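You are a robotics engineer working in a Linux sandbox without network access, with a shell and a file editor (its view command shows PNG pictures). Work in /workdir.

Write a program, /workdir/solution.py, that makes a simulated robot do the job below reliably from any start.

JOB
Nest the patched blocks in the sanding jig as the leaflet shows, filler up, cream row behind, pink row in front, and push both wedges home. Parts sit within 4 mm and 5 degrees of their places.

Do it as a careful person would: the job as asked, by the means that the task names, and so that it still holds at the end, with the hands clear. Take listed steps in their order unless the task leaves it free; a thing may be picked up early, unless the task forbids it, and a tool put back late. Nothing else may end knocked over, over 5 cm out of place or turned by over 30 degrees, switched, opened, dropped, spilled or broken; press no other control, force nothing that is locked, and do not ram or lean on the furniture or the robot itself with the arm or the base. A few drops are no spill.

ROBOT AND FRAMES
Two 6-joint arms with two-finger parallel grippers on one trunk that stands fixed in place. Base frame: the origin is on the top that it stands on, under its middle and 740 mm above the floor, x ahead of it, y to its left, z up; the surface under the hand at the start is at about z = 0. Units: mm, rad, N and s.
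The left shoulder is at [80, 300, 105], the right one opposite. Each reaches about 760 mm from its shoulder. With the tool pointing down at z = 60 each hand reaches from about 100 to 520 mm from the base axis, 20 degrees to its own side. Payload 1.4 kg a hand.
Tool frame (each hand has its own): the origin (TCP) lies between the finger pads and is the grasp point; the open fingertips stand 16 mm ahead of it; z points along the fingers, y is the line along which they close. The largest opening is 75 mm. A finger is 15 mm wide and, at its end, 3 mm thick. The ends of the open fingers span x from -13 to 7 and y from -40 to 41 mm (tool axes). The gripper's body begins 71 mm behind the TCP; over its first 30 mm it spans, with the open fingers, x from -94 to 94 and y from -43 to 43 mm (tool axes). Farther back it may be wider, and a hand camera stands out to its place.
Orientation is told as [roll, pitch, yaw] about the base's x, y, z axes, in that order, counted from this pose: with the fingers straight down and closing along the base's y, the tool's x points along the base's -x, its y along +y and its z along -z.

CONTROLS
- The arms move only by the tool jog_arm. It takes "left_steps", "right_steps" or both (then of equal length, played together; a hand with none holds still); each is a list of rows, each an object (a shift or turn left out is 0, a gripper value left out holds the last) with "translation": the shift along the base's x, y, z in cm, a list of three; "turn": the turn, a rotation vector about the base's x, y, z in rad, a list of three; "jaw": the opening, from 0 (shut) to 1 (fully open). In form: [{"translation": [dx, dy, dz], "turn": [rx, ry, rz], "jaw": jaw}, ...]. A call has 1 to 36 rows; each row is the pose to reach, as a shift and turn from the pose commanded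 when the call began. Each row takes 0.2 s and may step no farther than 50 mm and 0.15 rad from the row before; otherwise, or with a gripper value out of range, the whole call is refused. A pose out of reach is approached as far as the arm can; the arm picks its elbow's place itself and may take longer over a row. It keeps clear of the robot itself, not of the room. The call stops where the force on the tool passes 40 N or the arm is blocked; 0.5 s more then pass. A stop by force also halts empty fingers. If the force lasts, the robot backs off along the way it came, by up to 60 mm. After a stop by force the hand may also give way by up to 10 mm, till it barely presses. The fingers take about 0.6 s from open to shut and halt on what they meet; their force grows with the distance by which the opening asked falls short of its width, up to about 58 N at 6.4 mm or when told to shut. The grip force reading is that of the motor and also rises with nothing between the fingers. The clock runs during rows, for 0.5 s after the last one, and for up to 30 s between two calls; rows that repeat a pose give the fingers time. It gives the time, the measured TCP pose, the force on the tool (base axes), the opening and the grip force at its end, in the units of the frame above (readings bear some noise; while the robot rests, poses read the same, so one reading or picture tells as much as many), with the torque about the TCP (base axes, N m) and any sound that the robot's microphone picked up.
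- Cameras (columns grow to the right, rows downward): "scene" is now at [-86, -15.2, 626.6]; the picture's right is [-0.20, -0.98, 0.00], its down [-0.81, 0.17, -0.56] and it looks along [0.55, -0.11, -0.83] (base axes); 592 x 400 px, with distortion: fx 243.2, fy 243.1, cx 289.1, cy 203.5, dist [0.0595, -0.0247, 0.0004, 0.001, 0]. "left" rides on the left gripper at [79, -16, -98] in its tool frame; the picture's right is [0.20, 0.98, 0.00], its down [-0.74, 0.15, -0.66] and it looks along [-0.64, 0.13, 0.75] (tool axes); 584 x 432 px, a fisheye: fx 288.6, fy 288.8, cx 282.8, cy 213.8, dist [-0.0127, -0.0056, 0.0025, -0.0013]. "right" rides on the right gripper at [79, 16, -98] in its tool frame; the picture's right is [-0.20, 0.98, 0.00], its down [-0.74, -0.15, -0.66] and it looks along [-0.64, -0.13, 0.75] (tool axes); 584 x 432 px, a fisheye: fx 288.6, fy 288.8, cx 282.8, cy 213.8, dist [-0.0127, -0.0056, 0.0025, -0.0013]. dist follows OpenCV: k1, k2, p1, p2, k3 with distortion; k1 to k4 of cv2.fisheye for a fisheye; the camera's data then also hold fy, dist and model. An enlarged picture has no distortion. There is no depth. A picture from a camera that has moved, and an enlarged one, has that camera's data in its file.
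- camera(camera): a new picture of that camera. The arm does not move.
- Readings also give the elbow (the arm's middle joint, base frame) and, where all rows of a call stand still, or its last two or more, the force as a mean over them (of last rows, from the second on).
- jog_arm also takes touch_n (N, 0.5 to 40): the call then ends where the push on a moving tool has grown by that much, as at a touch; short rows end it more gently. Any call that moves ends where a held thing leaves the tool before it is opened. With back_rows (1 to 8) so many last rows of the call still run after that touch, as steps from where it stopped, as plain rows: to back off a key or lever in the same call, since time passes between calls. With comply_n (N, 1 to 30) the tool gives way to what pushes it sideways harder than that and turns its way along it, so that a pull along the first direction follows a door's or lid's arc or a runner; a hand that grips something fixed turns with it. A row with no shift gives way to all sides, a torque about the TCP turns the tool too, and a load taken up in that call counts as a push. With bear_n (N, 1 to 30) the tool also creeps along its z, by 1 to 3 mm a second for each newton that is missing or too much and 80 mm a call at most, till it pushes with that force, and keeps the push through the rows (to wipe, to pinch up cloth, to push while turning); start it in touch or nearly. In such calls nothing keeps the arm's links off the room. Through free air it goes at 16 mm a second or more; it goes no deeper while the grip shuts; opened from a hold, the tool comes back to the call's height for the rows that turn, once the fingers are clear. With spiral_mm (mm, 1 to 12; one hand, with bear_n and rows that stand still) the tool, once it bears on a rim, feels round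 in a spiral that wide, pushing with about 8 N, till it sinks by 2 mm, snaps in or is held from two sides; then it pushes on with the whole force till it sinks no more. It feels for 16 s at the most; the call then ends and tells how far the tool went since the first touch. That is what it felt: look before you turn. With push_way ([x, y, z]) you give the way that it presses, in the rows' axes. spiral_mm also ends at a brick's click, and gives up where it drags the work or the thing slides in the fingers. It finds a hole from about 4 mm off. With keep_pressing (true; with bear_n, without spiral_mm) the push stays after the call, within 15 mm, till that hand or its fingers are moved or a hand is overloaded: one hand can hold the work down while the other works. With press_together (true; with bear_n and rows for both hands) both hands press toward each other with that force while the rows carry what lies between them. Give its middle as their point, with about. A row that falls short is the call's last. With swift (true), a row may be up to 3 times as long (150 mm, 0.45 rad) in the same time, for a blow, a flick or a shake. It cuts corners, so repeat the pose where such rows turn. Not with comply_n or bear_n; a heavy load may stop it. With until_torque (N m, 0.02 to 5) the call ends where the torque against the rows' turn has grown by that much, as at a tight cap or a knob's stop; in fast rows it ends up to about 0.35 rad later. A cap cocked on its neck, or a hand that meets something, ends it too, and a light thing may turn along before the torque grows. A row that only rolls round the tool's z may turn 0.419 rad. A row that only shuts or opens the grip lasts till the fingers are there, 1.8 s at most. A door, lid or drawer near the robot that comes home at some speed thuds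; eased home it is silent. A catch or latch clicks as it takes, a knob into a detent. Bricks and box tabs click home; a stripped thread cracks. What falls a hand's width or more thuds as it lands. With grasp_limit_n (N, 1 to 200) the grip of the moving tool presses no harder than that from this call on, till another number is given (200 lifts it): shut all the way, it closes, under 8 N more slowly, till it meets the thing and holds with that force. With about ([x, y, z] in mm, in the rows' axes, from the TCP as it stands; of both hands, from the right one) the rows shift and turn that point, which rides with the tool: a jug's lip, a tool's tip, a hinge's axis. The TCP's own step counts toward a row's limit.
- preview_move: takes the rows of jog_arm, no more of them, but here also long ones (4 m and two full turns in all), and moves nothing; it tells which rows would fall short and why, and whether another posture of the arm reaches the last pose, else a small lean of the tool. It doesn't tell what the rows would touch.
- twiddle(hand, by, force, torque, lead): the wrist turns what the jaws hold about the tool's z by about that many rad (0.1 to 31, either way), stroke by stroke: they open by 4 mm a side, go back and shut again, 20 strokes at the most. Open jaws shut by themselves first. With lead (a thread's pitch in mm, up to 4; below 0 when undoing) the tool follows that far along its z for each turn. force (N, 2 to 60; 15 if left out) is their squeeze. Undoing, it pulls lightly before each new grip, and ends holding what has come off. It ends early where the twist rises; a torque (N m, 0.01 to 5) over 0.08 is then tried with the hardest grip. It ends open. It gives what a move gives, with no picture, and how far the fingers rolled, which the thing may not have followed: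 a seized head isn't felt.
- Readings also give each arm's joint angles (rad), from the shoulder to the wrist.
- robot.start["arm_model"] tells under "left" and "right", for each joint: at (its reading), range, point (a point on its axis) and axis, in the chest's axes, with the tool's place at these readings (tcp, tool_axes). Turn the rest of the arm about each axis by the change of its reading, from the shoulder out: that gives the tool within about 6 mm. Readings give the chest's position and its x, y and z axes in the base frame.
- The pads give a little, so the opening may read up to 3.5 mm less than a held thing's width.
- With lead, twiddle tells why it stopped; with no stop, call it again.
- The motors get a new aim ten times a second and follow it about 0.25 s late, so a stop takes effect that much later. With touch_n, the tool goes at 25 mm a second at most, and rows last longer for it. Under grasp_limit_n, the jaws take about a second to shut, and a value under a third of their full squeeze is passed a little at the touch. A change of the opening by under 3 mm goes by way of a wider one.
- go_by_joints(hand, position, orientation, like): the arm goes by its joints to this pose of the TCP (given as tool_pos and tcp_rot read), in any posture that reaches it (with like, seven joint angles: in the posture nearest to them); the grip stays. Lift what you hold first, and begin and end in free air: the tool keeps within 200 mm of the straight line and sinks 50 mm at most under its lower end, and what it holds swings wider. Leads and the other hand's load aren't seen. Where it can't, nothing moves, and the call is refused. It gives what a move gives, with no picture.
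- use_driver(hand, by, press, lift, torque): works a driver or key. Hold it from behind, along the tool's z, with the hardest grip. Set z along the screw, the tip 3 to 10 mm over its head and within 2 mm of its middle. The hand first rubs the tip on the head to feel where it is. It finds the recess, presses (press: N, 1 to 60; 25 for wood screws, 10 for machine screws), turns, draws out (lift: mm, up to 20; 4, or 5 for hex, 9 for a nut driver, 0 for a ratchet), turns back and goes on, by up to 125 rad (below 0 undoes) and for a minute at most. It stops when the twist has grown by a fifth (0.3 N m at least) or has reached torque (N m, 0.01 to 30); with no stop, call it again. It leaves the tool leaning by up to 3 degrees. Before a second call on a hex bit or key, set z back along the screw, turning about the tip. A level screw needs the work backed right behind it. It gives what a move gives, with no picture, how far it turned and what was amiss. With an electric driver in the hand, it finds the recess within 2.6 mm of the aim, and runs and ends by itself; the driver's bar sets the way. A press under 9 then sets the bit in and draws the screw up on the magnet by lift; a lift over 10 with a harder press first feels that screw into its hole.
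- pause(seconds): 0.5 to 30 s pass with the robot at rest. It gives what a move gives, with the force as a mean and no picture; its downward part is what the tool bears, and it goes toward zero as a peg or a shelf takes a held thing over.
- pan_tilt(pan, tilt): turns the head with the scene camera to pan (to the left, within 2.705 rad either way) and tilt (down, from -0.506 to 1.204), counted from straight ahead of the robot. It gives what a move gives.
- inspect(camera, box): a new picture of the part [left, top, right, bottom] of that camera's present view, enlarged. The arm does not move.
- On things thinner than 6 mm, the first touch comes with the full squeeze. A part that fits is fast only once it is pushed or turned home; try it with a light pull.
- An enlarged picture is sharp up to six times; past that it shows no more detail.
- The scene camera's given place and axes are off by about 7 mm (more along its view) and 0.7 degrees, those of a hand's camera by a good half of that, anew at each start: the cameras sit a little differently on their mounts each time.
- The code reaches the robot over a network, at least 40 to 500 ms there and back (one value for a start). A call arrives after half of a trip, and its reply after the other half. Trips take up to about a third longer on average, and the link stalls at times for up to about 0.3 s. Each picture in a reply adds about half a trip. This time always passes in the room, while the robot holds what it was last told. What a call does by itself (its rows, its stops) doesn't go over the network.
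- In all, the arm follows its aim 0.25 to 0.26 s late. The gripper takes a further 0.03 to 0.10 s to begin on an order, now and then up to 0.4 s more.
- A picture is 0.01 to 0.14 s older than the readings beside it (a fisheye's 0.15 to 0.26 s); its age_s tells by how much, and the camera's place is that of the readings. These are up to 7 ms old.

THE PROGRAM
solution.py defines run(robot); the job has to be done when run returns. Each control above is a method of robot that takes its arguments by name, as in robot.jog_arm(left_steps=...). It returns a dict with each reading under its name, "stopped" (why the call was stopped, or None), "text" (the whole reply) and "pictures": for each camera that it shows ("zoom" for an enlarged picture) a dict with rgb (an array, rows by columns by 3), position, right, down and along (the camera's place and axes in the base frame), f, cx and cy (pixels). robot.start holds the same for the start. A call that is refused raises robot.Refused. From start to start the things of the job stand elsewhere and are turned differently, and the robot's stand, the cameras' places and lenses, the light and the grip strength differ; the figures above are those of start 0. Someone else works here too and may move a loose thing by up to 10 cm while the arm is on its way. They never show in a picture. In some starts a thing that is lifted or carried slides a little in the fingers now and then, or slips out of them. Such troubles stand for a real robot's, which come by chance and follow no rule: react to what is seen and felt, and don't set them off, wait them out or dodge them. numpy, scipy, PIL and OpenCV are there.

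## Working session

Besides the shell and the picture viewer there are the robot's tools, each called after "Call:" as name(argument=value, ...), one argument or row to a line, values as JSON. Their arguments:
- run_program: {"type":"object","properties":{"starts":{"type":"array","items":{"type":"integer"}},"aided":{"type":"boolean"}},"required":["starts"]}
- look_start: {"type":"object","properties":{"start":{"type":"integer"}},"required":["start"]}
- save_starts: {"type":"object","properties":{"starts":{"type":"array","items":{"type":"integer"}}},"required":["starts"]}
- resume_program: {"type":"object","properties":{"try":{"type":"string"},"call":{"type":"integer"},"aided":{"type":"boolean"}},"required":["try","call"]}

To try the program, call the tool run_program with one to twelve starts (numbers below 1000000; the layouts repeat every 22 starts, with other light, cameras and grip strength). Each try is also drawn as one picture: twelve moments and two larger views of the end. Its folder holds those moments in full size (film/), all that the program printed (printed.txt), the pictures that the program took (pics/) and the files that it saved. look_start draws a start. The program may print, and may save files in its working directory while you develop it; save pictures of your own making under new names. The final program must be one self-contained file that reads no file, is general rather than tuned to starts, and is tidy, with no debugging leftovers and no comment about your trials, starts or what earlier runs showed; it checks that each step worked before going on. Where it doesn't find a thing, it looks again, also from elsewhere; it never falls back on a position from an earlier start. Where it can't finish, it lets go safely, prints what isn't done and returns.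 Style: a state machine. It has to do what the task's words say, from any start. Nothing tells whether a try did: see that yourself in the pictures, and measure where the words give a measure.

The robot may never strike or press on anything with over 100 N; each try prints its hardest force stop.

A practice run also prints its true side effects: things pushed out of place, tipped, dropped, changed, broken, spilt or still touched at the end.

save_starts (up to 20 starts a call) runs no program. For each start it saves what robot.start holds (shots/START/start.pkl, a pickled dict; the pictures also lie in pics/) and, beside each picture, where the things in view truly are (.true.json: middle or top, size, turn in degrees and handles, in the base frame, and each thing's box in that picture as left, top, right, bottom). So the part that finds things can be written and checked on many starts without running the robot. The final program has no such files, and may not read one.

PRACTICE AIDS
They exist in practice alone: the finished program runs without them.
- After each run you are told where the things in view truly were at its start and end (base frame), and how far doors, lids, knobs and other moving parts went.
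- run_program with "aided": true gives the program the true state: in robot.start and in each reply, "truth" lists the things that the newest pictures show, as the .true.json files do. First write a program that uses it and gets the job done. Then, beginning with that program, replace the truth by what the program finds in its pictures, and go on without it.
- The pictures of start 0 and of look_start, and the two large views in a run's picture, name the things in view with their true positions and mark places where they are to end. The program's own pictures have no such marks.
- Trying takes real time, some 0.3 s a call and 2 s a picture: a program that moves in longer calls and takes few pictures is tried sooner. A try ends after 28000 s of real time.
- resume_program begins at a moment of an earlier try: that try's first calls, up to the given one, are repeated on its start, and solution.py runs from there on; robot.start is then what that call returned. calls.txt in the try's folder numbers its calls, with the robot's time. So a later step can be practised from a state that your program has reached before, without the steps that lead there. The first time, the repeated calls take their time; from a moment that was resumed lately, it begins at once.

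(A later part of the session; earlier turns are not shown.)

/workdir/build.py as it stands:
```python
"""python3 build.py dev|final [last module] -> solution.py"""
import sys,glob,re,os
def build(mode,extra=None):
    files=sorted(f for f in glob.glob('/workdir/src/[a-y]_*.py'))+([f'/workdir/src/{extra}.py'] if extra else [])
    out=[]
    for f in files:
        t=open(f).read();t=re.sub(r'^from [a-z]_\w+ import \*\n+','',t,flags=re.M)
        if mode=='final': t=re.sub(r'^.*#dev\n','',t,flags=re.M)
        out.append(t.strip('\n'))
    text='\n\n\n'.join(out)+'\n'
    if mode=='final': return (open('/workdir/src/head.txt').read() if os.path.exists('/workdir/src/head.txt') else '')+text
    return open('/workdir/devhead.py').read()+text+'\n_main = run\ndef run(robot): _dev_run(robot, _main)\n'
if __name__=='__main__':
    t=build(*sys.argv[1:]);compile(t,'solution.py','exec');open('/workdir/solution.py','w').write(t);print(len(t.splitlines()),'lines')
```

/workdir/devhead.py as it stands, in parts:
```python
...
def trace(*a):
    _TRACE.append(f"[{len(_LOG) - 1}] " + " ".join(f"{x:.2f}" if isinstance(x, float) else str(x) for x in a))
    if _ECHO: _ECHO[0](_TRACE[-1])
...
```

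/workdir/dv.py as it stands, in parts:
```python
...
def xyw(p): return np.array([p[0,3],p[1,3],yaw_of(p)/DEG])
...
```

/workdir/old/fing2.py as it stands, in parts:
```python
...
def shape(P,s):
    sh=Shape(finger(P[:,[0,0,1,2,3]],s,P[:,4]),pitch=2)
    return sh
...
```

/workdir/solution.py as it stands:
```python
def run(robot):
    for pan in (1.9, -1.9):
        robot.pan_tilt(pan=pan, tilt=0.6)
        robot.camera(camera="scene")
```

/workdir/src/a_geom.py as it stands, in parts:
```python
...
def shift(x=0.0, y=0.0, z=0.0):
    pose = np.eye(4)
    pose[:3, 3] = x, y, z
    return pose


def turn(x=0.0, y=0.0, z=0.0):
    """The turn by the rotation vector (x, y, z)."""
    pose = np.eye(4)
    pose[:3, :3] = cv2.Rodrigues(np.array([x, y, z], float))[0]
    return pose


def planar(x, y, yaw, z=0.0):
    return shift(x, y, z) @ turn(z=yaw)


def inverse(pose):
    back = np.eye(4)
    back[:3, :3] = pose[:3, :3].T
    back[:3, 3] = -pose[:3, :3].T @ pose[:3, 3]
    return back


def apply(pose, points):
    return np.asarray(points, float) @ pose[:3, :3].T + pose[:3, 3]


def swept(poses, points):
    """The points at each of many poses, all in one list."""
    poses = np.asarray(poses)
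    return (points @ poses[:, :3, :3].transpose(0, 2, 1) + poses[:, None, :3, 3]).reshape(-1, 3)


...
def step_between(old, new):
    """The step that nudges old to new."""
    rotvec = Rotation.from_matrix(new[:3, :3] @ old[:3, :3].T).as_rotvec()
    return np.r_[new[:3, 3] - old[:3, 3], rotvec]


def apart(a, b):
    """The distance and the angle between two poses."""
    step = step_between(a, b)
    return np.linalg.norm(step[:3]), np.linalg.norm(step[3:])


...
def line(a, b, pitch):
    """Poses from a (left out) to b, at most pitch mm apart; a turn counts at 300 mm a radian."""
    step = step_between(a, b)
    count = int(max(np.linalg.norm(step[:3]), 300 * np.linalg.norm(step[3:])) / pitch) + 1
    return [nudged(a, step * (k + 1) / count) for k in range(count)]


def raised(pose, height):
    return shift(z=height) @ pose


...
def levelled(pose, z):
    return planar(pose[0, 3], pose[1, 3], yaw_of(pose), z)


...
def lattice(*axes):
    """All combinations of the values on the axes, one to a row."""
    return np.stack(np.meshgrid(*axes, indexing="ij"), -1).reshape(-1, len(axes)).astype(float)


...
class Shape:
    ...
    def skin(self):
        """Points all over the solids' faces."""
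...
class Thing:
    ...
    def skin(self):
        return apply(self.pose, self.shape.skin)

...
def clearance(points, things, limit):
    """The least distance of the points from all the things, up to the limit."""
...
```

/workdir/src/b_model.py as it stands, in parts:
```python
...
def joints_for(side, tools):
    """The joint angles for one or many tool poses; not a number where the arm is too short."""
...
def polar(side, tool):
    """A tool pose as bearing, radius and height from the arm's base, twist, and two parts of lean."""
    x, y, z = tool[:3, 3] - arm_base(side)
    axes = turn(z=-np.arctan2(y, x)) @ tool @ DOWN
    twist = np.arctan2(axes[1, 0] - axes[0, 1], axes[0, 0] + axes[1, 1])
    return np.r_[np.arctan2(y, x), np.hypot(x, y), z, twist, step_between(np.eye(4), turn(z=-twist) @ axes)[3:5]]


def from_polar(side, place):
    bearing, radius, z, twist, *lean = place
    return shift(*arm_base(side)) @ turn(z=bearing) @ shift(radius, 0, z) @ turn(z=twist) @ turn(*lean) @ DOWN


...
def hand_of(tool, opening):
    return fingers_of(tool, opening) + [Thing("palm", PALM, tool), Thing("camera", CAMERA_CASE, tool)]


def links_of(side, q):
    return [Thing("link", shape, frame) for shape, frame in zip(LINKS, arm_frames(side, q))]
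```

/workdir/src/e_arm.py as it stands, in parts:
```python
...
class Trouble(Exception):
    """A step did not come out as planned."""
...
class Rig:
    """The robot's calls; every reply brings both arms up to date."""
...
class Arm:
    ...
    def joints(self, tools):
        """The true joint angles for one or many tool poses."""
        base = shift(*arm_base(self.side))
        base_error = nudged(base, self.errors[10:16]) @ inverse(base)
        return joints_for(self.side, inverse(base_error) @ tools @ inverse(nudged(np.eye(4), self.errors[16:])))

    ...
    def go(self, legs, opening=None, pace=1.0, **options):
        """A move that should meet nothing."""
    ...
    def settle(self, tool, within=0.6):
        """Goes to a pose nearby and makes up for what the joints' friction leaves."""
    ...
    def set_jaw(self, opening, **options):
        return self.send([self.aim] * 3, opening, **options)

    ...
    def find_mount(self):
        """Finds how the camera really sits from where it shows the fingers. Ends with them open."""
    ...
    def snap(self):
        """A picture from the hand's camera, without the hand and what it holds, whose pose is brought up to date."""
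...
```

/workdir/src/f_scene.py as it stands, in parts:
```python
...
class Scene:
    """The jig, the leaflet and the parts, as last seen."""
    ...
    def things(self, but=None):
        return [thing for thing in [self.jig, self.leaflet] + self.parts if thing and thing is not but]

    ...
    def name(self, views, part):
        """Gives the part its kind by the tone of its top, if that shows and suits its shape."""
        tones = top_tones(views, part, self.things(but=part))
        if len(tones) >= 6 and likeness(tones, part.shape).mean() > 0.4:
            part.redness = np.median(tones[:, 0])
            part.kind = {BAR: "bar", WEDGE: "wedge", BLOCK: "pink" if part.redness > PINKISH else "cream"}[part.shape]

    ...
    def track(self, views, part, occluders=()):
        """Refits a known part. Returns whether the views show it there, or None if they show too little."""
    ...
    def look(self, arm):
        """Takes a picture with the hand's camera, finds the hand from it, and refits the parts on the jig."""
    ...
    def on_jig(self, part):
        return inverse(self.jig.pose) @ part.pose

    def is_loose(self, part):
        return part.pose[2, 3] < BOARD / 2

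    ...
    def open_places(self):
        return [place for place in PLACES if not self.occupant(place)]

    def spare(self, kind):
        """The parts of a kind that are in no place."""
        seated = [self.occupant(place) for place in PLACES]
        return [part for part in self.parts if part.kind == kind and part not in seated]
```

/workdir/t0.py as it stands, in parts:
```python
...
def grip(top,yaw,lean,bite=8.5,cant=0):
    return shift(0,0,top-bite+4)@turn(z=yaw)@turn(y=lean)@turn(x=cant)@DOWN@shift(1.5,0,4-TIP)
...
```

```bash
cd /workdir && cat > src/g_plan.py <<'EOF'
from f_scene import *


# ---------------------------------------------------------------- planning

LEANS = np.arange(-50, 51, 5) * DEG
PLAY_OF_JAW = 16.0      # how much wider than a part the fingers go down
CARRY = 44.0            # height of a carried part's underside
OVER_JIG = 57.0         # the same above the jig


def lowest_at(tool, z):
    """The tool, raised or lowered so that the lowest point of its fingers is at that height."""
    return raised(tool, z - apply(tool, FINGERS[1].corners)[:, 2].min())


class Grip:
    """A way to hold a part: the tool's pose in the part's frame, and how awkward that is."""

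    def __init__(self, shape, station, bite, flip, lean):
        x, y, self.width, off_centre = station
        pads = shift(x, y) @ turn(z=flip) @ turn(y=lean) @ DOWN
        self.pose, self.bite = lowest_at(pads @ shift(1.5, 0, 4 - TIP), shape.height - bite), bite
        self.cost = off_centre + (lean / (25 * DEG)) ** 2


def grips_on(shape, stations, bite):
    return [Grip(shape, station, bite, flip, lean) for station in stations for flip in (0, np.pi) for lean in LEANS]


# Stations are x and y on the part, its width there, and a cost for being off its middle.
STATIONS = {BLOCK: [(0, 0, 35.8, 0)], BAR: [(x, 0, 20, abs(x) / 30) for x in (0, -35, 35, -70, 70)],
            WEDGE: [(42, 0, 38, 0), (8, 8.2, 21.7, 1)]}
SEATING_GRIPS = {shape: grips_on(shape, STATIONS[shape], bite) for shape, bite in ((BLOCK, 8.5), (BAR, 12), (WEDGE, 10))}
DEEP_GRIPS = {shape: grips_on(shape, STATIONS[shape], bite) for shape, bite in ((BLOCK, 16), (BAR, 13), (WEDGE, 14))}


def parked_tool(side):
    return from_polar(side, [2.4 * side, 335, 150, 0, 0, 0])


def parked_body(side):
    return hand_of(parked_tool(side), WIDEST) + links_of(side, joints_for(side, parked_tool(side)))


def within_reach(arm, place):
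    """The polar place, drawn toward the middle of the arm's reach as far as it needs."""
    for pull in np.arange(0, 200, 10) * np.sign(380 - place[1]):
        drawn = place + [0, pull, 0, 0, 0, 0]
        if arm.room(from_polar(arm.side, drawn)) > 0.05:
            return drawn
    return place


def above(arm, tool, height):
    return from_polar(arm.side, within_reach(arm, polar(arm.side, raised(tool, height))))


def polar_line(side, a, b):
    count = int(np.abs((b - a) * [max(a[1], b[1]), 1, 1, 200, 200, 200]).max() / 18) + 1
    return [from_polar(side, a + (b - a) * (k + 1) / count) for k in range(count)]


def is_clear(arm, tools, opening, obstacles, margin, held=None):
    """Whether the arm reaches all the poses and keeps off the obstacles and off itself."""
    tools = np.asarray(tools)
    if arm.room(tools).min() < 0.025:
        return False
    hand = hand_of(np.eye(4), opening)
    fingers = np.vstack([thing.skin() for thing in hand[:2] + [held] * bool(held)])
    body = np.vstack([thing.skin() for thing in hand[2:]])
    for points, gap in ((fingers, margin), (body, margin + 4)):
        if clearance(swept(tools, points), obstacles, gap) < gap:
            return False
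    links = [links_of(arm.side, q) for q in arm.joints(tools)]
    if clearance(np.vstack([link.skin() for own in links for link in own[1:]]), obstacles, margin + 8) < margin + 8:
        return False
    whole = np.vstack([fingers, body])
    return all(clearance(apply(tool, whole), own[:2], 6) >= 6 for tool, own in zip(tools, links))


def route(arm, start, goal, opening, obstacles, held=None, radii=(None, 400, 300, 210)):
    """Legs that lead up, round the arm's base and down to the goal, and keep a held part level."""
    a, b = polar(arm.side, start), polar(arm.side, goal)
    lowest = max(a[2], b[2], 0 if held else 90)
    for height in lowest + np.array([0, 18, 45, 100, 180]):
        up, over = (within_reach(arm, np.r_[end[:2], height, end[3:]]) for end in (a, b))
        for radius in radii:
            for early, late in ((a, b), (b, b), (a, a)):
                bends = [np.r_[end[0], radius or end[1], height, axes[3:]] for end, axes in ((up, early), (over, late))]
                marks = [a, up, *bends, over, b]
                legs = [(polar_line(arm.side, p, q), margin) for p, q, margin in zip(marks, marks[1:], (0, 9, 9, 9, 2))
                        if np.abs(p - q).max() > 1e-6]
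                if all(arm.room(leg).min() > 0.025 for leg, _ in legs) and all(
                        is_clear(arm, leg, opening, obstacles, margin, held) for leg, margin in legs):
                    return [leg for leg, _ in legs] or [[goal]]
    return None


def grip_costs(arm, poses, grips, lift):
    """How awkward each grip is on a part at each of the poses; infinite where the arm can't."""
    tools = np.asarray(poses)[..., None, :, :] @ np.array([grip.pose for grip in grips])
    room = np.minimum(arm.room(tools), arm.room(raised(tools, lift)))
    return np.where(room > 0.06, 0.06 / np.maximum(room, 0.06) + [grip.cost / 2 for grip in grips], np.inf)


class Transfer:
    """One part taken by one arm to a goal: a place in the jig, or a spot on the table."""

    def __init__(self, arm, part, grip, goal, place=None):
        self.arm, self.part, self.grip, self.goal, self.place = arm, part, grip, goal, place
        self.opening = grip.width + PLAY_OF_JAW
        self.release = grip.width + (6 if place and place.push else 13)
        self.lift = OVER_JIG - BOARD if place else CARRY

    def way_in(self):
        """The tool's poses from where it looks at the part down to where it grips."""
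        tool = self.part.pose @ self.grip.pose
        return [above(self.arm, tool, CARRY), raised(tool, self.grip.bite + 6), tool]

    def way_down(self):
        """The tool's poses from where it looks at the goal down to where it lets go."""
        tool = self.goal @ self.grip.pose
        return [raised(tool, self.lift), tool]


class Planner:
    """Chooses which arm takes which part, and how."""

    def __init__(self, scene):
        self.scene, self.arms = scene, scene.rig.arms

    def obstacles(self, arm, but=None):
        return self.scene.obstacles(but) + parked_body(-arm.side)

    def goals(self, place):
        goal = self.scene.jig.pose @ place.release
        return [goal, goal @ turn(z=np.pi)] if place.kind == "bar" else [goal]

    def can_pick(self, move):
        hover, near, tool = move.way_in()
        return is_clear(move.arm, line(hover, near, 15) + line(near, tool, 8), move.opening,
                        self.obstacles(move.arm, move.part), 1.5)

    def can_put(self, move):
        return is_clear(move.arm, line(*move.way_down(), 15), move.release, self.obstacles(move.arm, move.part), 0.3)

    def can_carry(self, move):
        held = move.part.at(inverse(move.grip.pose))
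        return route(move.arm, move.way_in()[0], move.way_down()[0], move.grip.width,
                     self.obstacles(move.arm, move.part), held)

    def direct_ways(self, part, place):
        """The transfers of the part straight to the place that the arms reach, with their costs, best first."""
        grips, ways = SEATING_GRIPS[part.shape], []
        for arm in self.arms:
            for goal in self.goals(place):
                costs = grip_costs(arm, part.pose, grips, 16) + grip_costs(arm, goal, grips, OVER_JIG - BOARD)
                ways += [(cost, Transfer(arm, part, grip, goal, place)) for cost, grip in zip(costs, grips) if cost < 9]
        return sorted(ways, key=lambda way: way[0])

    def ranked(self, parts, places):
        """The parts in the order that suits the first place, given that the others need parts too."""
        costs = np.array([[min([cost for cost, _ in self.direct_ways(part, place)], default=4) for place in places]
                          for part in parts]).clip(0, 4)

        def total(k):
            rest = np.delete(costs, k, 0)[:, 1:]
            return costs[k, 0] + rest[linear_sum_assignment(rest)].sum()

        return [parts[k] for k in sorted(range(len(parts)), key=total)]

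    def direct(self, part, place):
        fit = (move for _, move in self.direct_ways(part, place) if self.can_pick(move) and self.can_put(move))
        return next((move for move, _ in zip(fit, range(3)) if self.can_carry(move)), None)

    def free_spots(self, part):
        """Poses on the table where the part would lie well clear of everything."""
        spots = lattice(np.arange(-420, 61, 35), np.arange(-490, 491, 35), np.arange(12) * 30 * DEG)
        poses = np.array([self.scene.jig.pose @ planar(*spot) for spot in spots])
        points = swept(poses, part.shape.skin[part.shape.skin[:, 2] == FOOT][::5] + [0, 0, 4])
        free = apply(inverse(self.scene.jig.pose), points)[:, 0] > -480
        for thing in self.scene.things(but=part) + STAND:
            near = np.flatnonzero(np.linalg.norm(points - thing.pose[:3, 3], axis=1) < thing.shape.radius + 40)
            free[near] &= thing.gap(points[near] * [1, 1, 0] + [0, 0, 4]) > (45 if thing in STAND else 24)
        return poses[free.reshape(len(poses), -1).all(1)]

    def staged(self, part, place=None):
        """A transfer to a spot on the table; with a place, to one from which it goes there directly."""
        spots = self.free_spots(part)
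        costs = np.linalg.norm(spots[:, :3, 3] - part.pose[:3, 3], axis=1) / 400
        if place:
            costs = costs + self.onward_costs(part, spots, place)
        grips = (DEEP_GRIPS if self.scene.is_loose(part) else SEATING_GRIPS)[part.shape]
        ways = []
        for arm in self.arms:
            picks = grip_costs(arm, part.pose, grips, 22)
            usable = [k for k in np.argsort(picks) if picks[k] < 9]
            usable = (k for k in usable if self.can_pick(Transfer(arm, part, grips[k], None)))
            for k, _ in zip(usable, range(6)):
                totals = costs + picks[k] + grip_costs(arm, spots, grips[k:k + 1], CARRY)[:, 0]
                ways += [(totals[n], Transfer(arm, part, grips[k], spots[n])) for n in np.argsort(totals)[:12]]
        for cost, move in sorted(ways, key=lambda way: way[0])[:30]:
            if cost < np.inf and self.can_put(move) and (not place or self.leads_on(move, place)) and self.can_carry(move):
                return move
        return None

    def onward_costs(self, part, spots, place):
        grips, costs = SEATING_GRIPS[part.shape], np.full(len(spots), np.inf)
        for arm in self.arms:
            for goal in self.goals(place):
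                puts = grip_costs(arm, goal, grips, OVER_JIG - BOARD)
                usable = (k for k in np.argsort(puts)
                          if puts[k] < 9 and self.can_put(Transfer(arm, part, grips[k], goal, place)))
                for k, _ in zip(usable, range(4)):
                    costs = np.minimum(costs, puts[k] + 2 * grip_costs(arm, spots, grips[k:k + 1], CARRY)[:, 0])
        return costs

    def leads_on(self, move, place):
        """Whether the part could go straight to the place after the transfer."""
        pose, move.part.pose = move.part.pose, move.goal
        onward = self.direct(move.part, place)
        move.part.pose = pose
        return onward

    # ------------------------------------------------------------ the last millimetres

    def entry(self, load, goal, place):
        """The poses through which a held part goes from above the jig to its goal."""
        if load.shape is BAR:
            low_end = np.sign((load.pose[:3, 0] @ place))
            tilt = turn(y=2 * DEG * low_end)
            return [goal @ shift(x * low_end, 0, z - BOARD) @ tilt for x, z in ((-4, OVER_JIG), (-4, 32), (1.5, 32))] + [
                goal @ shift(low_end, 0, 8), goal]
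        if load.shape is WEDGE:
            return [raised(goal, OVER_JIG - BOARD), goal]
        movable = [part for part in self.scene.parts if apart(part.pose, goal)[0] < 60 + part.shape.radius]
        outline = apply(goal, BLOCK.rim[BLOCK.rim[:, 2] == FOOT] + [0, 0, 8])
        offsets = lattice(np.arange(-6, 6.1, 0.5), np.arange(-6, 6.1, 0.5), [0]) @ goal[:3, :3].T
        points = outline + offsets[:, None]
        from_parts = np.min([part.gap(points).min(1) for part in movable] + [np.full(len(offsets), 9)], axis=0)
        from_jig, far = self.scene.jig.gap(points).min(1), np.linalg.norm(offsets, axis=1)
        upper = offsets[np.argmax(np.minimum(from_parts, 3) - 0.15 * far)]
        lower = offsets[np.argmax(np.minimum(np.minimum(from_jig, 2.5), from_parts + 1.8) - 0.15 * far)]
        trace("entry", upper @ self.scene.jig.pose[:3, :3], lower @ self.scene.jig.pose[:3, :3], np.max(np.minimum(from_parts, 3)))  #dev
        return [shift(*offset[:2], z - BOARD) @ goal for offset, z in (
            (upper, OVER_JIG - 3), (upper, FENCE + 2.5), (lower, FENCE + 2.5), (lower, BOARD + 1.5), (0 * lower, BOARD))]

    def push(self, part, place):
        """An arm and the poses of its shut fingers that push the part to the place: above, before, home."""
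        way = np.r_[place.push, 0.0]
        behind = {BAR: np.array([-10.0, 0, 0]), WEDGE: np.array([-2.0, -50, 0])}[part.shape]
        home = place.pose[:3, 3] + behind
        left = max(0.0, -(self.scene.miss(part, place.pose)[:3] @ way))
        ways = []
        for flip, lean, side_lean in lattice([0, np.pi], LEANS[2:-2], [0, -15 * DEG, 15 * DEG]):
            tips = shift(*home) @ turn(z=np.arctan2(way[1], way[0]) + np.pi / 2 + flip) @ turn(y=lean) @ turn(x=side_lean)
            tool = lowest_at(tips @ DOWN @ shift(1.5, 0, 6 - TIP), BOARD + 7)
            before, end = (self.scene.jig.pose @ shift(*way * mm) @ tool for mm in (-left - 12, 0))
            poses = [raised(before, 34), before, end]
            for arm in self.arms:
                room = arm.room(poses).min()
                if room > 0.06:
                    ways.append((0.06 / room + (lean ** 2 + 4 * side_lean ** 2) / (25 * DEG) ** 2, arm, poses))
        for _, arm, poses in sorted(ways, key=lambda way: way[0]):
            if is_clear(arm, line(*poses[:2], 10), 0, self.obstacles(arm), 1) and is_clear(
                    arm, line(*poses[1:], 10), 0, self.obstacles(arm, part), 1):
                return arm, poses
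        return None
EOF
cat > src/h_job.py <<'EOF'
from g_plan import *


# ---------------------------------------------------------------- the job, as a state machine

SQUEEZE, TOUCH, PUSH = 40.0, 12.0, 22.0     # N
PATIENCE = 12


class Job:
    """Each state does one step, checks it, and returns the next state."""

    def __init__(self, robot):
        self.rig = Rig(robot)
        self.scene = Scene(self.rig)
        self.planner = Planner(self.scene)
        self.move = self.place = None
        self.troubles, self.trained = 0, False

    def run(self):
        state = self.calibrate
        while state:
            trace("STATE", state.__name__)  #dev
            try:
                state = state()
            except Trouble as trouble:
                print(f"trouble in {state.__name__}: {trouble}")
                trace("TROUBLE", trouble)  #dev
                self.troubles += 1
                state = self.recover if self.troubles < PATIENCE else None if state == self.give_up else self.give_up

    # ------------------------------------------------------------ moves that the states share

    def travel(self, arm, goal, opening=None, **options):
        other = self.rig.other(arm)
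        span = arm.opening if opening is None else max(opening, arm.opening)
        legs = route(arm, arm.tool, goal, span, self.scene.obstacles() + other.body(), arm.held, **options)
        if not legs:
            raise Trouble(f"the {arm.name} arm has no free way")
        arm.local_error = np.zeros(6)
        arm.go(legs, opening, pace=0.7 if arm.held else 1.0)

    def park(self, arm):
        if apart(arm.tool, parked_tool(arm.side))[0] > 60:
            self.travel(arm, parked_tool(arm.side), WIDEST, **({} if self.scene.jig else {"radii": (210,)}))

    def check_hold(self, arm):
        if abs(arm.opening - self.move.grip.width + 1) > 4.5:
            arm.held = None
            raise Trouble(f"the {self.move.part.kind} part is not between the fingers")

    def let_go(self, arm, opening):
        """Opens the fingers and lifts them off the part."""
        part, load = self.move.part, arm.load
        part.pose = levelled(load.pose, BOARD if self.move.place else 0)
        arm.set_jaw(opening)
        arm.held = None
        self.scene.parts.append(part)
        arm.go([[raised(arm.tool, self.move.grip.bite + 8)], [above(arm, arm.tool, 38)]], pace=0.5)

    # ------------------------------------------------------------ getting to know the bench

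    def calibrate(self):
        for arm in self.rig.arms:
            if not arm.find_mount():
                raise Trouble(f"the {arm.name} hand's camera doesn't show the fingers")
        return self.survey

    def survey(self):
        for arm in self.rig.arms:
            self.park(arm)
        if not self.scene.survey():
            raise Trouble("the jig is not in sight")
        return self.choose if self.trained else self.train

    def train(self):
        """Each hand looks at the bench from a few sides, which shows how its arm's readings err."""
        for arm in self.rig.arms:
            self.park(self.rig.other(arm))
            bearing, radius = polar(arm.side, self.scene.jig.pose @ shift(-90))[:2]
            for swing, nearer, twist in ((0, 210, 0), (-0.3, 110, 1.0), (0.3, 110, -1.0)):
                tool = from_polar(arm.side, [bearing + swing, min(radius - nearer, 420), 130, twist, 0, 0])
                try:
                    self.travel(arm, tool)
                    self.scene.look(arm)
                except Trouble as trouble:
                    print(trouble)
        self.trained = True
        return self.choose

    # ------------------------------------------------------------ choosing the next step

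    def choose(self):
        scene, planner = self.scene, self.planner
        places = scene.open_places()
        if not places:
            return self.review
        self.place = place = places[0]
        parts = scene.spare(place.kind)
        if place.push and any(self.is_lined_up(part, place) for part in parts):
            return self.push
        if not parts:
            raise Trouble(f"no part for the {place.name} is in sight")
        parts = planner.ranked(parts, [other for other in places if other.kind == place.kind])
        parts.sort(key=scene.is_loose)
        for plan in (planner.direct, planner.staged):
            for part in parts:
                self.move = plan(part, place)
                if self.move:
                    m = self.move; trace("PLAN", place.name, plan.__name__, m.arm.name, xyw(scene.on_jig(part)), xyw(inverse(scene.jig.pose) @ m.goal), polar(m.arm.side, part.pose @ m.grip.pose), polar(m.arm.side, m.goal @ m.grip.pose))  #dev
                    return self.approach
        raise Trouble(f"no part for the {place.name} is within reach")

    def is_lined_up(self, part, place):
        """Whether the part lies on the board where a push takes it to the place."""
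        miss, way = self.scene.miss(part, place.pose), np.r_[place.push, 0]
        along = miss[:3] @ way
        across, turned = np.linalg.norm(miss[:3] - along * way), abs(miss[5])
        if part.shape is BAR:
            return -16 < along < 0 and across < 3 and turned < 3 * DEG
        return -85 < along < 0 and across < 14 and turned < 12 * DEG and not self.scene.is_loose(part)

    # ------------------------------------------------------------ moving a part

    def approach(self):
        move, arm = self.move, self.move.arm
        self.park(self.rig.other(arm))
        self.travel(arm, move.way_in()[0], WIDEST)
        for _ in range(3):
            view = self.scene.look(arm)
            if not self.scene.track([view], move.part):
                raise Trouble(f"the {move.part.kind} part is not where it was")
            distance, angle = apart(arm.tool, move.way_in()[0])
            if distance < 6 and angle < 4 * DEG:
                return self.grasp
            arm.go([[move.way_in()[0]]], pace=0.5)
        raise Trouble("the hand doesn't get over the part")

    def grasp(self):
        move, arm = self.move, self.move.arm
        hover, near, tool = move.way_in()
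        arm.go([[near]], move.opening, pace=0.5)
        arm.go([[tool]], pace=0.3, touch_n=TOUCH)
        arm.settle(tool, 0.8)
        arm.set_jaw(0, grasp_limit_n=SQUEEZE)
        self.check_hold(arm)
        self.scene.parts.remove(move.part)
        arm.held = move.part.at(inverse(arm.tool) @ move.part.pose)
        arm.go([[near], [hover]], pace=0.4)
        self.check_hold(arm)
        arm.snap()
        return self.carry

    def carry(self):
        move, arm = self.move, self.move.arm
        self.travel(arm, raised(move.goal, move.lift) @ inverse(arm.held.pose))
        self.check_hold(arm)
        return self.seat if move.place else self.set_down

    def set_down(self):
        move, arm = self.move, self.move.arm
        self.scene.look(arm)
        tool = move.goal @ inverse(arm.held.pose)
        arm.go([[raised(tool, 8)]], pace=0.5)
        arm.move([[raised(tool, -1)]], pace=0.3, touch_n=TOUCH)
        self.let_go(arm, move.release)
        return self.check

    def seat(self):
        move, arm, scene = self.move, self.move.arm, self.scene
        for attempt in range(4):
            scene.look(arm)
            poses = self.planner.entry(arm.load, move.goal, -arm.tool[:3, 0])
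            tools = [pose @ inverse(arm.held.pose) for pose in poses[:-1] + [raised(poses[-1], -0.7)]]
            distance, angle = apart(arm.tool, tools[0])
            arm.settle(tools[0])
            if attempt == 0 and (distance > 14 or angle > 4 * DEG):
                continue
            arm.move([[tool] for tool in tools[1:]], pace=0.3, touch_n=TOUCH)
            self.check_hold(arm)
            scene.look(arm)
            miss = step_between(move.goal, arm.load.pose)
            trace("SEAT", attempt, step_between(inverse(scene.jig.pose) @ move.goal, scene.on_jig(arm.load)) * U)  #dev
            if apply(arm.load.pose, move.part.shape.corners)[:, 2].max() < BOARD + move.part.shape.height + 4 and np.linalg.norm(miss[:2]) < 3:
                self.let_go(arm, move.release)
                return self.check
            arm.go([[raised(arm.tool, OVER_JIG - arm.load.pose[2, 3])]], pace=0.3)
            self.check_hold(arm)
        raise Trouble(f"the {move.place.name} doesn't go in")

    def check(self):
        move = self.move
        view = self.scene.look(move.arm)
        if not self.scene.track([view], move.part):
            raise Trouble(f"the {move.part.kind} part doesn't lie where it was put")
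        return self.choose

    def push(self):
        place, scene = self.place, self.scene
        part = next(part for part in scene.spare(place.kind) if self.is_lined_up(part, place))
        plan = self.planner.push(part, place)
        if not plan:
            raise Trouble(f"there is no way to push the {place.name}")
        arm, (hover, _, _) = plan
        self.park(self.rig.other(arm))
        self.travel(arm, hover, 0)
        scene.look(arm)
        arm, (hover, before, home) = self.planner.push(part, place)
        arm.settle(hover)
        arm.go([[before]], pace=0.3, touch_n=TOUCH)
        arm.move([line(before, home, 10)], pace=0.3, touch_n=PUSH)
        way = scene.jig.pose[:3, :2] @ place.push
        trace("PUSHED", step_between(home, arm.tool) * U, arm.force)  #dev
        back = shift(*-4 * way) @ arm.tool
        arm.go([[back], [above(arm, back, 45)]], pace=0.4)
        part.pose = scene.jig.pose @ place.pose
        view = scene.look(arm)
        if not scene.track([view], part):
            raise Trouble(f"the {place.name} is not where it was pushed")
        return self.choose

    # ------------------------------------------------------------ ending and mending

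    def review(self):
        for arm in self.rig.arms:
            self.park(arm)
        self.scene.survey()
        if self.scene.open_places():
            raise Trouble("the last look shows parts out of place")
        print("done: all parts sit in their places")
        return None

    def recover(self):
        for arm in self.rig.arms:
            if arm.held:
                return self.give_up
            if arm.tool[2, 3] < 70:
                arm.go([[above(arm, arm.tool, 40)]], pace=0.4)
        return self.survey

    def give_up(self):
        print("not done:", ", ".join(place.name for place in self.scene.open_places()))
        return None


def run(robot):
    Job(robot).run()
EOF
cat > t_plan.py <<'EOF'
"""dry planning on stored layouts"""
from dv import *
class R:
    start=pickle.load(open('shots/0/start.pkl','rb'))
    class Refused(Exception):pass
for n in sys.argv[1:]:
    L=pickle.load(open(f'lay/{n}.pkl','rb'));job=Job(R);sc=job.scene;devhead._ECHO.clear()
    sc.jig=Thing('jig',JIG,L['jig']);sc.leaflet=Thing('leaflet',LEAFLET,L['leaflet']);sc.parts=[Thing(k,SHAPES[k],p) for k,p in L['parts']]
    out=[];t0=time.time();cur={a:parked_tool(a.side) for a in job.rig.arms}
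    for it in range(40):
        try: s=job.choose()
        except Trouble as e:
            out.append('!!'+str(e));
            p=sc.spare(job.place.kind)
            if not p: break
            p[0].pose=sc.jig.pose@job.place.pose;continue
        if s==job.review:break
        if s==job.push:
            p=next(p for p in sc.spare(job.place.kind) if job.is_lined_up(p,job.place));r=job.planner.push(p,job.place)
            out.append('push'+(r[0].name[0]+str(np.round(np.degrees(polar(r[0].side,r[1][1])[4:])).astype(int)) if r else '!!'));p.pose=sc.jig.pose@job.place.pose;continue
        m=job.move;a=m.arm
        ok=route(a,cur[a],m.way_in()[0],75,job.planner.obstacles(a))
        cur={b:parked_tool(b.side) for b in job.rig.arms};cur[a]=above(a,m.goal@m.grip.pose,38)
        out.append(('' if m.place else 'S')+m.part.kind[0]+a.name[0].upper()+str(int(round(np.degrees(polar(a.side,m.goal@m.grip.pose)[5]))))+('' if ok else '!!route'))
        m.part.pose=m.goal if not m.place or m.place.push else sc.jig.pose@m.place.pose
    print(n,len(L['parts']),round(time.time()-t0),' '.join(out),flush=True)
EOF
python3 t_plan.py 0 2
```

```text
0 16 13 bR-10 cL5 cL-20 cR5 cR5 cR15 cL-25 pR5 pR-5 pL-5!!route pL-5 pL-15 pR-5 bR-5 pushr[ 0 -5] wR0 pushr[ 0 -5] !!no part for the right wedge is within reach
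2 16 15 bL0 cL-5 cL0 cR-25 cL-15 cL-15 cL0 pL-10 pR-25 pL20 pL0 pL-25 pL-5 !!no part for the front bar is within reach wL-10 pushl[0 0] wR-10 pushr[ 0 -5]
```

```bash
cd /workdir && python3 build.py dev
```

```text
1766 lines
```

Call:
run_program(
  starts=[0,2],
  aided=true,
)

```text
start 0: the program ran to its end; ended at 9 s after 8 calls; force stops 0; side effects: none; picture: runs/011_start0/film.png
truly, at the start (base frame, mm): patched cream block middle [240.0, 245.0, 16.0], turned -109.0 degrees; patched cream block middle [339.0, 340.0, 16.0], turned -102.0 degrees; patched cream block middle [341.0, -294.0, 16.0], turned -65.0 degrees; patched cream block middle [508.0, 249.0, 16.0], turned 137.0 degrees; patched cream block middle [560.0, -449.0, 16.0], turned -130.0 degrees; patched pink block middle [249.0, -268.0, 16.0], turned 74.0 degrees; patched pink block middle [200.0, 355.0, 16.0], turned 73.0 degrees; patched pink block middle [414.0, -470.0, 16.0], turned -29.0 degrees; patched pink block middle [412.0, 231.0, 16.0], turned 97.0 degrees; patched pink block middle [443.0, -357.0, 16.0], turned 63.0 degrees; patched pink block middle [427.0, 361.0, 16.0], turned -65.0 degrees; clamp bar middle [119.0, 9.0, 10.0], turned -95.0 degrees; clamp bar middle [239.0, -13.0, 10.0], turned -87.0 degrees; red wedge middle [570.0, 103.0, 12.0], turned -96.0 degrees; red wedge middle [530.0, -320.0, 12.0], turned -70.0 degrees; leaflet middle [713.0, -109.0, 133.0], turned -92.0 degrees
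truly, at the end (base frame, mm): patched cream block middle [240.0, 245.0, 16.0], turned -109.0 degrees; patched cream block middle [339.0, 340.0, 16.0], turned -102.0 degrees; patched cream block middle [341.0, -294.0, 16.0], turned -65.0 degrees; patched cream block middle [508.0, 249.0, 16.0], turned 137.0 degrees; patched cream block middle [560.0, -449.0, 16.0], turned -130.0 degrees; patched pink block middle [249.0, -268.0, 16.0], turned 74.0 degrees; patched pink block middle [200.0, 355.0, 16.0], turned 73.0 degrees; patched pink block middle [414.0, -470.0, 16.0], turned -29.0 degrees; patched pink block middle [412.0, 231.0, 16.0], turned 97.0 degrees; patched pink block middle [443.0, -357.0, 16.0], turned 63.0 degrees; patched pink block middle [427.0, 361.0, 16.0], turned -65.0 degrees; clamp bar middle [119.0, 9.0, 10.0], turned -95.0 degrees; clamp bar middle [239.0, -13.0, 10.0], turned -87.0 degrees; red wedge middle [570.0, 103.0, 12.0], turned -96.0 degrees; red wedge middle [530.0, -320.0, 12.0], turned -70.0 degrees; leaflet middle [713.0, -109.0, 133.0], turned -92.0 degrees
trouble in survey: the left arm has no free way
trouble in survey: the left arm has no free way
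trouble in survey: the left arm has no free way
trouble in survey: the left arm has no free way
trouble in survey: the left arm has no free way
trouble in survey: the left arm has no free way
trouble in survey: the left arm has no free way
trouble in survey: the left arm has no free way
trouble in survey: the left arm has no free way
trouble in survey: the left arm has no free way
trouble in survey: the left arm has no free way
trouble in survey: the left arm has no free way
not done: middle bar, cream block 1 from the left, cream block 2 from the left, cream block 6 from the left, cream block 5 from the left, cream block 4 from the left, cream block 3 from the left, pink block 6 from the left, pink block 5 from the left, pink block 1 from the left, pink block 2 from the left, pink block 3 from the left, pink block 4 from the left, front bar, left wedge, right wedge
calls 9 real 18 cpu 4

start 2: the program ran to its end; ended at 7 s after 8 calls; force stops 0; side effects: none; picture: runs/011_start2/film.png
truly, at the start (base frame, mm): patched cream block middle [219.0, 435.0, 16.0], turned -99.0 degrees; patched cream block middle [160.0, -180.0, 16.0], turned 93.0 degrees; patched cream block middle [352.0, 615.0, 16.0], turned 104.0 degrees; patched cream block middle [363.0, -91.0, 16.0], turned -94.0 degrees; patched cream block middle [427.0, 427.0, 16.0], turned 93.0 degrees; patched cream block middle [440.0, -247.0, 16.0], turned -90.0 degrees; patched pink block middle [249.0, -138.0, 16.0], turned -99.0 degrees; patched pink block middle [155.0, 495.0, 16.0], turned 88.0 degrees; patched pink block middle [272.0, -251.0, 16.0], turned -22.0 degrees; patched pink block middle [347.0, 422.0, 16.0], turned -132.0 degrees; patched pink block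 middle [430.0, -109.0, 16.0], turned 72.0 degrees; patched pink block middle [541.0, 494.0, 16.0], turned -105.0 degrees; clamp bar middle [274.0, 116.0, 10.0], turned -89.0 degrees; clamp bar middle [169.0, 158.0, 10.0], turned -82.0 degrees; red wedge middle [552.0, 358.0, 12.0], turned -130.0 degrees; red wedge middle [502.0, -109.0, 12.0], turned -97.0 degrees
truly, at the end (base frame, mm): patched cream block middle [219.0, 435.0, 16.0], turned -99.0 degrees; patched cream block middle [160.0, -180.0, 16.0], turned 93.0 degrees; patched cream block middle [352.0, 615.0, 16.0], turned 104.0 degrees; patched cream block middle [363.0, -91.0, 16.0], turned -94.0 degrees; patched cream block middle [427.0, 427.0, 16.0], turned 93.0 degrees; patched cream block middle [440.0, -247.0, 16.0], turned -90.0 degrees; patched pink block middle [249.0, -138.0, 16.0], turned -99.0 degrees; patched pink block middle [155.0, 495.0, 16.0], turned 88.0 degrees; patched pink block middle [272.0, -251.0, 16.0], turned -22.0 degrees; patched pink block middle [347.0, 422.0, 16.0], turned -132.0 degrees; patched pink block middle [430.0, -109.0, 16.0], turned 72.0 degrees; patched pink block middle [541.0, 494.0, 16.0], turned -105.0 degrees; clamp bar middle [274.0, 116.0, 10.0], turned -89.0 degrees; clamp bar middle [169.0, 158.0, 10.0], turned -82.0 degrees; red wedge middle [552.0, 358.0, 12.0], turned -130.0 degrees; red wedge middle [502.0, -109.0, 12.0], turned -97.0 degrees
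trouble in survey: the left arm has no free way
trouble in survey: the left arm has no free way
trouble in survey: the left arm has no free way
trouble in survey: the left arm has no free way
trouble in survey: the left arm has no free way
trouble in survey: the left arm has no free way
trouble in survey: the left arm has no free way
trouble in survey: the left arm has no free way
trouble in survey: the left arm has no free way
trouble in survey: the left arm has no free way
trouble in survey: the left arm has no free way
trouble in survey: the left arm has no free way
not done: middle bar, cream block 1 from the left, cream block 2 from the left, cream block 6 from the left, cream block 5 from the left, cream block 4 from the left, cream block 3 from the left, pink block 6 from the left, pink block 5 from the left, pink block 1 from the left, pink block 2 from the left, pink block 3 from the left, pink block 4 from the left, front bar, left wedge, right wedge
calls 9 real 17 cpu 4
```

```bash
cd /workdir && cat >> dv.py <<'EOF'
def why(arm,tools,opening,obstacles,held=None):
    tools=np.asarray(tools);out=['room %.2f'%arm.room(tools).min()]
    if arm.room(tools).min()<=-1: return out
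    hand=hand_of(np.eye(4),opening)+([held] if held else [])
    for h in hand:
        for o in obstacles:
            c=clearance(swept(tools,h.skin()),[o],14)
            if c<14: out.append(f'{h.kind}-{o.kind} {c:.1f}')
    for k in (1,2,3):
        P=np.vstack([links_of(arm.side,q)[k].skin() for q in arm.joints(tools)])
        for o in obstacles:
            c=clearance(P,[o],18)
            if c<18: out.append(f'link{k}-{o.kind} {c:.1f}')
    W=np.vstack([h.skin() for h in hand])
    out.append('self %.1f'%min(clearance(apply(t,W),links_of(arm.side,q)[:2],20) for t,q in zip(tools,arm.joints(tools))))
    return out
class R0:
    start=pickle.load(open('/workdir/shots/0/start.pkl','rb'))
    class Refused(Exception):pass
def layout(n):
    L=pickle.load(open(f'/workdir/lay/{n}.pkl','rb'));job=Job(R0);sc=job.scene
    sc.jig=Thing('jig',JIG,L['jig']);sc.leaflet=Thing('leaflet',LEAFLET,L['leaflet']);sc.parts=[Thing(k,SHAPES[k],p) for k,p in L['parts']];return job
EOF
cat > t0.py <<'EOF'
from dv import *
job=Job(R0);a=job.rig.arms[0];ob=job.scene.obstacles()+job.rig.arms[1].body()
print(polar(1,a.tool))
for r in (210,240,270):
  for z in (150,200):
    p=np.array([0,r,z,0,0,0.]);q=p+[2.4,0,0,0,0,0]
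    print(r,z,a.joints(from_polar(1,p)),why(a,polar_line(1,p,q),75,ob))
print(why(a,[a.tool],75,ob),why(a,[parked_tool(1)],75,ob))
EOF
python3 t0.py
```

```text
[ -0.01 339.37 129.81   0.01  -0.01  -0.  ]
210 150 [-0.   -0.07  1.79  1.42  1.57  0.  ] ['room 0.12', 'self 20.0']
210 200 [-0.   -0.03  1.55  1.62  1.57  0.  ] ['room -0.08', 'self 20.0']
240 150 [-0.    0.05  1.68  1.42  1.57  0.  ] ['room 0.12', 'self 20.0']
240 200 [-0.    0.08  1.44  1.62  1.57  0.  ] ['room -0.08', 'self 20.0']
270 150 [-0.    0.16  1.55  1.43  1.57  0.  ] ['room 0.11', 'self 20.0']
270 200 [-0.    0.2   1.3   1.64  1.57  0.  ] ['room -0.10', 'self 20.0']
['room 0.10', 'self 20.0'] ['room 0.02', 'self 20.0']
```

```bash
cd /workdir && sed -i 's/\[2.4 \* side, 335, 150, 0, 0, 0\]/[2.4 * side, 335, 125, 0, 0, -0.15]/' src/g_plan.py && sed -i 's/min(radius - nearer, 420), 130, twist/min(radius - nearer, 420), 115, twist/' src/h_job.py && cat > t0.py <<'EOF'
from dv import *
job=Job(R0);a=job.rig.arms[0];ob=job.scene.obstacles()+job.rig.arms[1].body()
print(a.joints(parked_tool(1)),len(route(a,a.tool,parked_tool(1),75,ob,radii=(210,))))
for n,place in ((0,WEDGES[1]),(2,FRONT_BAR)):
  job=layout(n);sc=job.scene;pl=job.planner
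  for p in sc.spare(place.kind):
    print(n,xyw(sc.on_jig(p)))
    for c,m in pl.direct_ways(p,place)[:4]:
        print('  ',m.arm.name,round(c,1),why(m.arm,m.way_in(),m.opening,pl.obstacles(m.arm,p)),why(m.arm,m.way_down(),m.release,pl.obstacles(m.arm,p)),bool(pl.can_carry(m)))
EOF
python3 t0.py; python3 build.py dev
```

```text
[-2.4   0.27  1.5   1.22  1.57 -0.  ] 4
0 [ 92.18 143.   -95.41]
0 [  56.51 -280.39  -69.41]
   right 0.7 ['room 0.13', 'finger-table 14.0', 'finger-table 14.0', 'self 20.0'] ['room 0.34', 'finger-jig 7.3', 'self 20.0'] True
   right 0.7 ['room 0.15', 'self 20.0'] ['room 0.31', 'finger-jig 7.3', 'self 20.0'] True
   right 0.8 ['room 0.05', 'self 20.0'] ['room 0.36', 'finger-jig 14.0', 'finger-jig 7.3', 'self 20.0'] True
   right 0.9 ['room 0.06', 'self 20.0'] ['room 0.24', 'finger-jig 7.3', 'self 20.0'] True
2 [-189.33  -48.39  -88.73]
   left 0.3 ['room 0.43', 'finger-jig -8.0', 'finger-table 8.0', 'finger-jig 10.0', 'finger-table 8.0', 'self 20.0'] ['room 0.36', 'finger-jig 8.0', 'finger-jig 8.0', 'self 20.0'] True
   left 0.3 ['room 0.49', 'finger-jig -9.0', 'finger-table 8.0', 'finger-jig 10.1', 'finger-table 8.0', 'self 20.0'] ['room 0.40', 'finger-jig 8.0', 'finger-jig 8.0', 'self 20.0'] True
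   left 0.4 ['room 0.37', 'finger-jig -9.0', 'finger-table 8.0', 'finger-jig 10.0', 'finger-table 8.0', 'self 20.0'] ['room 0.31', 'finger-jig 8.0', 'finger-jig 8.0', 'self 20.0'] True
   left 0.4 ['room 0.55', 'finger-jig -8.9', 'finger-table 8.0', 'finger-jig 10.1', 'finger-table 8.0', 'self 20.0'] ['room 0.43', 'finger-jig 8.0', 'finger-jig 8.0', 'self 20.0'] True
2 [-294.53   -6.89  -81.73]
   left 0.3 ['room 0.43', 'finger-table 8.0', 'finger-table 8.0', 'self 15.1'] ['room 0.36', 'finger-jig 8.0', 'finger-jig 8.0', 'self 20.0'] True
   left 0.3 ['room 0.47', 'finger-table 8.0', 'finger-table 8.0', 'self 6.2'] ['room 0.40', 'finger-jig 8.0', 'finger-jig 8.0', 'self 20.0'] True
   left 0.4 ['room 0.38', 'finger-table 8.0', 'finger-table 8.0', 'self 20.0'] ['room 0.31', 'finger-jig 8.0', 'finger-jig 8.0', 'self 20.0'] True
   left 0.4 ['room 0.52', 'finger-table 8.0', 'finger-table 8.0', 'self -0.6'] ['room 0.43', 'finger-jig 8.0', 'finger-jig 8.0', 'self 20.0'] True
1766 lines
```

Call:
run_program(
  starts=[0,2],
  aided=true,
)

```text
start 0: the program ran to its end; ended at 660 s after 302 calls; force stops 0; side effects: gang pink is still touched; picture: runs/012_start0/film.png
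truly, at the start (base frame, mm): patched cream block middle [240.0, 245.0, 16.0], turned -109.0 degrees; patched cream block middle [339.0, 340.0, 16.0], turned -102.0 degrees; patched cream block middle [341.0, -294.0, 16.0], turned -65.0 degrees; patched cream block middle [508.0, 249.0, 16.0], turned 137.0 degrees; patched cream block middle [560.0, -449.0, 16.0], turned -130.0 degrees; patched pink block middle [249.0, -268.0, 16.0], turned 74.0 degrees; patched pink block middle [200.0, 355.0, 16.0], turned 73.0 degrees; patched pink block middle [414.0, -470.0, 16.0], turned -29.0 degrees; patched pink block middle [412.0, 231.0, 16.0], turned 97.0 degrees; patched pink block middle [443.0, -357.0, 16.0], turned 63.0 degrees; patched pink block middle [427.0, 361.0, 16.0], turned -65.0 degrees; clamp bar middle [119.0, 9.0, 10.0], turned -95.0 degrees; clamp bar middle [239.0, -13.0, 10.0], turned -87.0 degrees; red wedge middle [570.0, 103.0, 12.0], turned -96.0 degrees; red wedge middle [530.0, -320.0, 12.0], turned -70.0 degrees; leaflet middle [713.0, -109.0, 133.0], turned -92.0 degrees
truly, at the end (base frame, mm): patched cream block middle [461.0, 35.0, 34.0], turned -90.0 degrees; patched cream block middle [461.0, -115.0, 34.0], turned 91.0 degrees; patched cream block middle [462.0, 85.0, 34.0], turned 90.0 degrees; patched cream block middle [460.0, -164.0, 34.0], turned -90.0 degrees; patched cream block middle [461.0, -15.0, 34.0], turned 90.0 degrees; patched cream block middle [461.0, -65.0, 34.0], turned -90.0 degrees; patched pink block middle [404.0, -165.0, 34.0], turned -89.0 degrees; patched pink block middle [404.0, -116.0, 34.0], turned 90.0 degrees; patched pink block middle [412.0, 231.0, 16.0], turned 97.0 degrees; patched pink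 block middle [443.0, -357.0, 16.0], turned 63.0 degrees; patched pink block middle [405.0, 82.0, 71.0], turned 90.0 degrees; clamp bar middle [119.0, 9.0, 10.0], turned -95.0 degrees; clamp bar middle [432.0, -39.0, 28.0], turned -90.0 degrees; red wedge middle [570.0, 103.0, 12.0], turned -96.0 degrees; red wedge middle [530.0, -320.0, 12.0], turned -70.0 degrees; leaflet middle [713.0, -109.0, 133.0], turned -92.0 degrees
trouble in seat: the pink block 1 from the left doesn't go in
not done: pink block 1 from the left, pink block 2 from the left, pink block 3 from the left, pink block 4 from the left, front bar, left wedge, right wedge
calls 303 real 905 cpu 68

start 2: the program ran to its end; ended at 53 s after 23 calls; force stops 0; side effects: none; picture: runs/012_start2/film.png
truly, at the start (base frame, mm): patched cream block middle [219.0, 435.0, 16.0], turned -99.0 degrees; patched cream block middle [160.0, -180.0, 16.0], turned 93.0 degrees; patched cream block middle [352.0, 615.0, 16.0], turned 104.0 degrees; patched cream block middle [363.0, -91.0, 16.0], turned -94.0 degrees; patched cream block middle [427.0, 427.0, 16.0], turned 93.0 degrees; patched cream block middle [440.0, -247.0, 16.0], turned -90.0 degrees; patched pink block middle [249.0, -138.0, 16.0], turned -99.0 degrees; patched pink block middle [155.0, 495.0, 16.0], turned 88.0 degrees; patched pink block middle [272.0, -251.0, 16.0], turned -22.0 degrees; patched pink block middle [347.0, 422.0, 16.0], turned -132.0 degrees; patched pink block middle [430.0, -109.0, 16.0], turned 72.0 degrees; patched pink block middle [541.0, 494.0, 16.0], turned -105.0 degrees; clamp bar middle [274.0, 116.0, 10.0], turned -89.0 degrees; clamp bar middle [169.0, 158.0, 10.0], turned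 -82.0 degrees; red wedge middle [552.0, 358.0, 12.0], turned -130.0 degrees; red wedge middle [502.0, -109.0, 12.0], turned -97.0 degrees
truly, at the end (base frame, mm): patched cream block middle [219.0, 435.0, 16.0], turned -99.0 degrees; patched cream block middle [160.0, -180.0, 16.0], turned 93.0 degrees; patched cream block middle [352.0, 615.0, 16.0], turned 104.0 degrees; patched cream block middle [363.0, -91.0, 16.0], turned -94.0 degrees; patched cream block middle [427.0, 427.0, 16.0], turned 93.0 degrees; patched cream block middle [440.0, -247.0, 16.0], turned -90.0 degrees; patched pink block middle [249.0, -138.0, 16.0], turned -99.0 degrees; patched pink block middle [155.0, 495.0, 16.0], turned 88.0 degrees; patched pink block middle [272.0, -251.0, 16.0], turned -22.0 degrees; patched pink block middle [347.0, 422.0, 16.0], turned -132.0 degrees; patched pink block middle [430.0, -109.0, 16.0], turned 72.0 degrees; patched pink block middle [541.0, 494.0, 16.0], turned -105.0 degrees; clamp bar middle [274.0, 116.0, 10.0], turned -89.0 degrees; clamp bar middle [169.0, 158.0, 10.0], turned -82.0 degrees; red wedge middle [502.0, -109.0, 12.0], turned -97.0 degrees
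the left arm has no free way
the left arm has no free way
trouble in train: the left arm has no free way
trouble in survey: the left arm has no free way
trouble in survey: the left arm has no free way
trouble in survey: the left arm has no free way
trouble in survey: the left arm has no free way
trouble in survey: the left arm has no free way
trouble in survey: the left arm has no free way
trouble in survey: the left arm has no free way
trouble in survey: the left arm has no free way
trouble in survey: the left arm has no free way
trouble in survey: the left arm has no free way
trouble in survey: the left arm has no free way
not done: middle bar, cream block 1 from the left, cream block 2 from the left, cream block 6 from the left, cream block 5 from the left, cream block 4 from the left, cream block 3 from the left, pink block 6 from the left, pink block 5 from the left, pink block 1 from the left, pink block 2 from the left, pink block 3 from the left, pink block 4 from the left, front bar, left wedge, right wedge
calls 24 real 96 cpu 38
```

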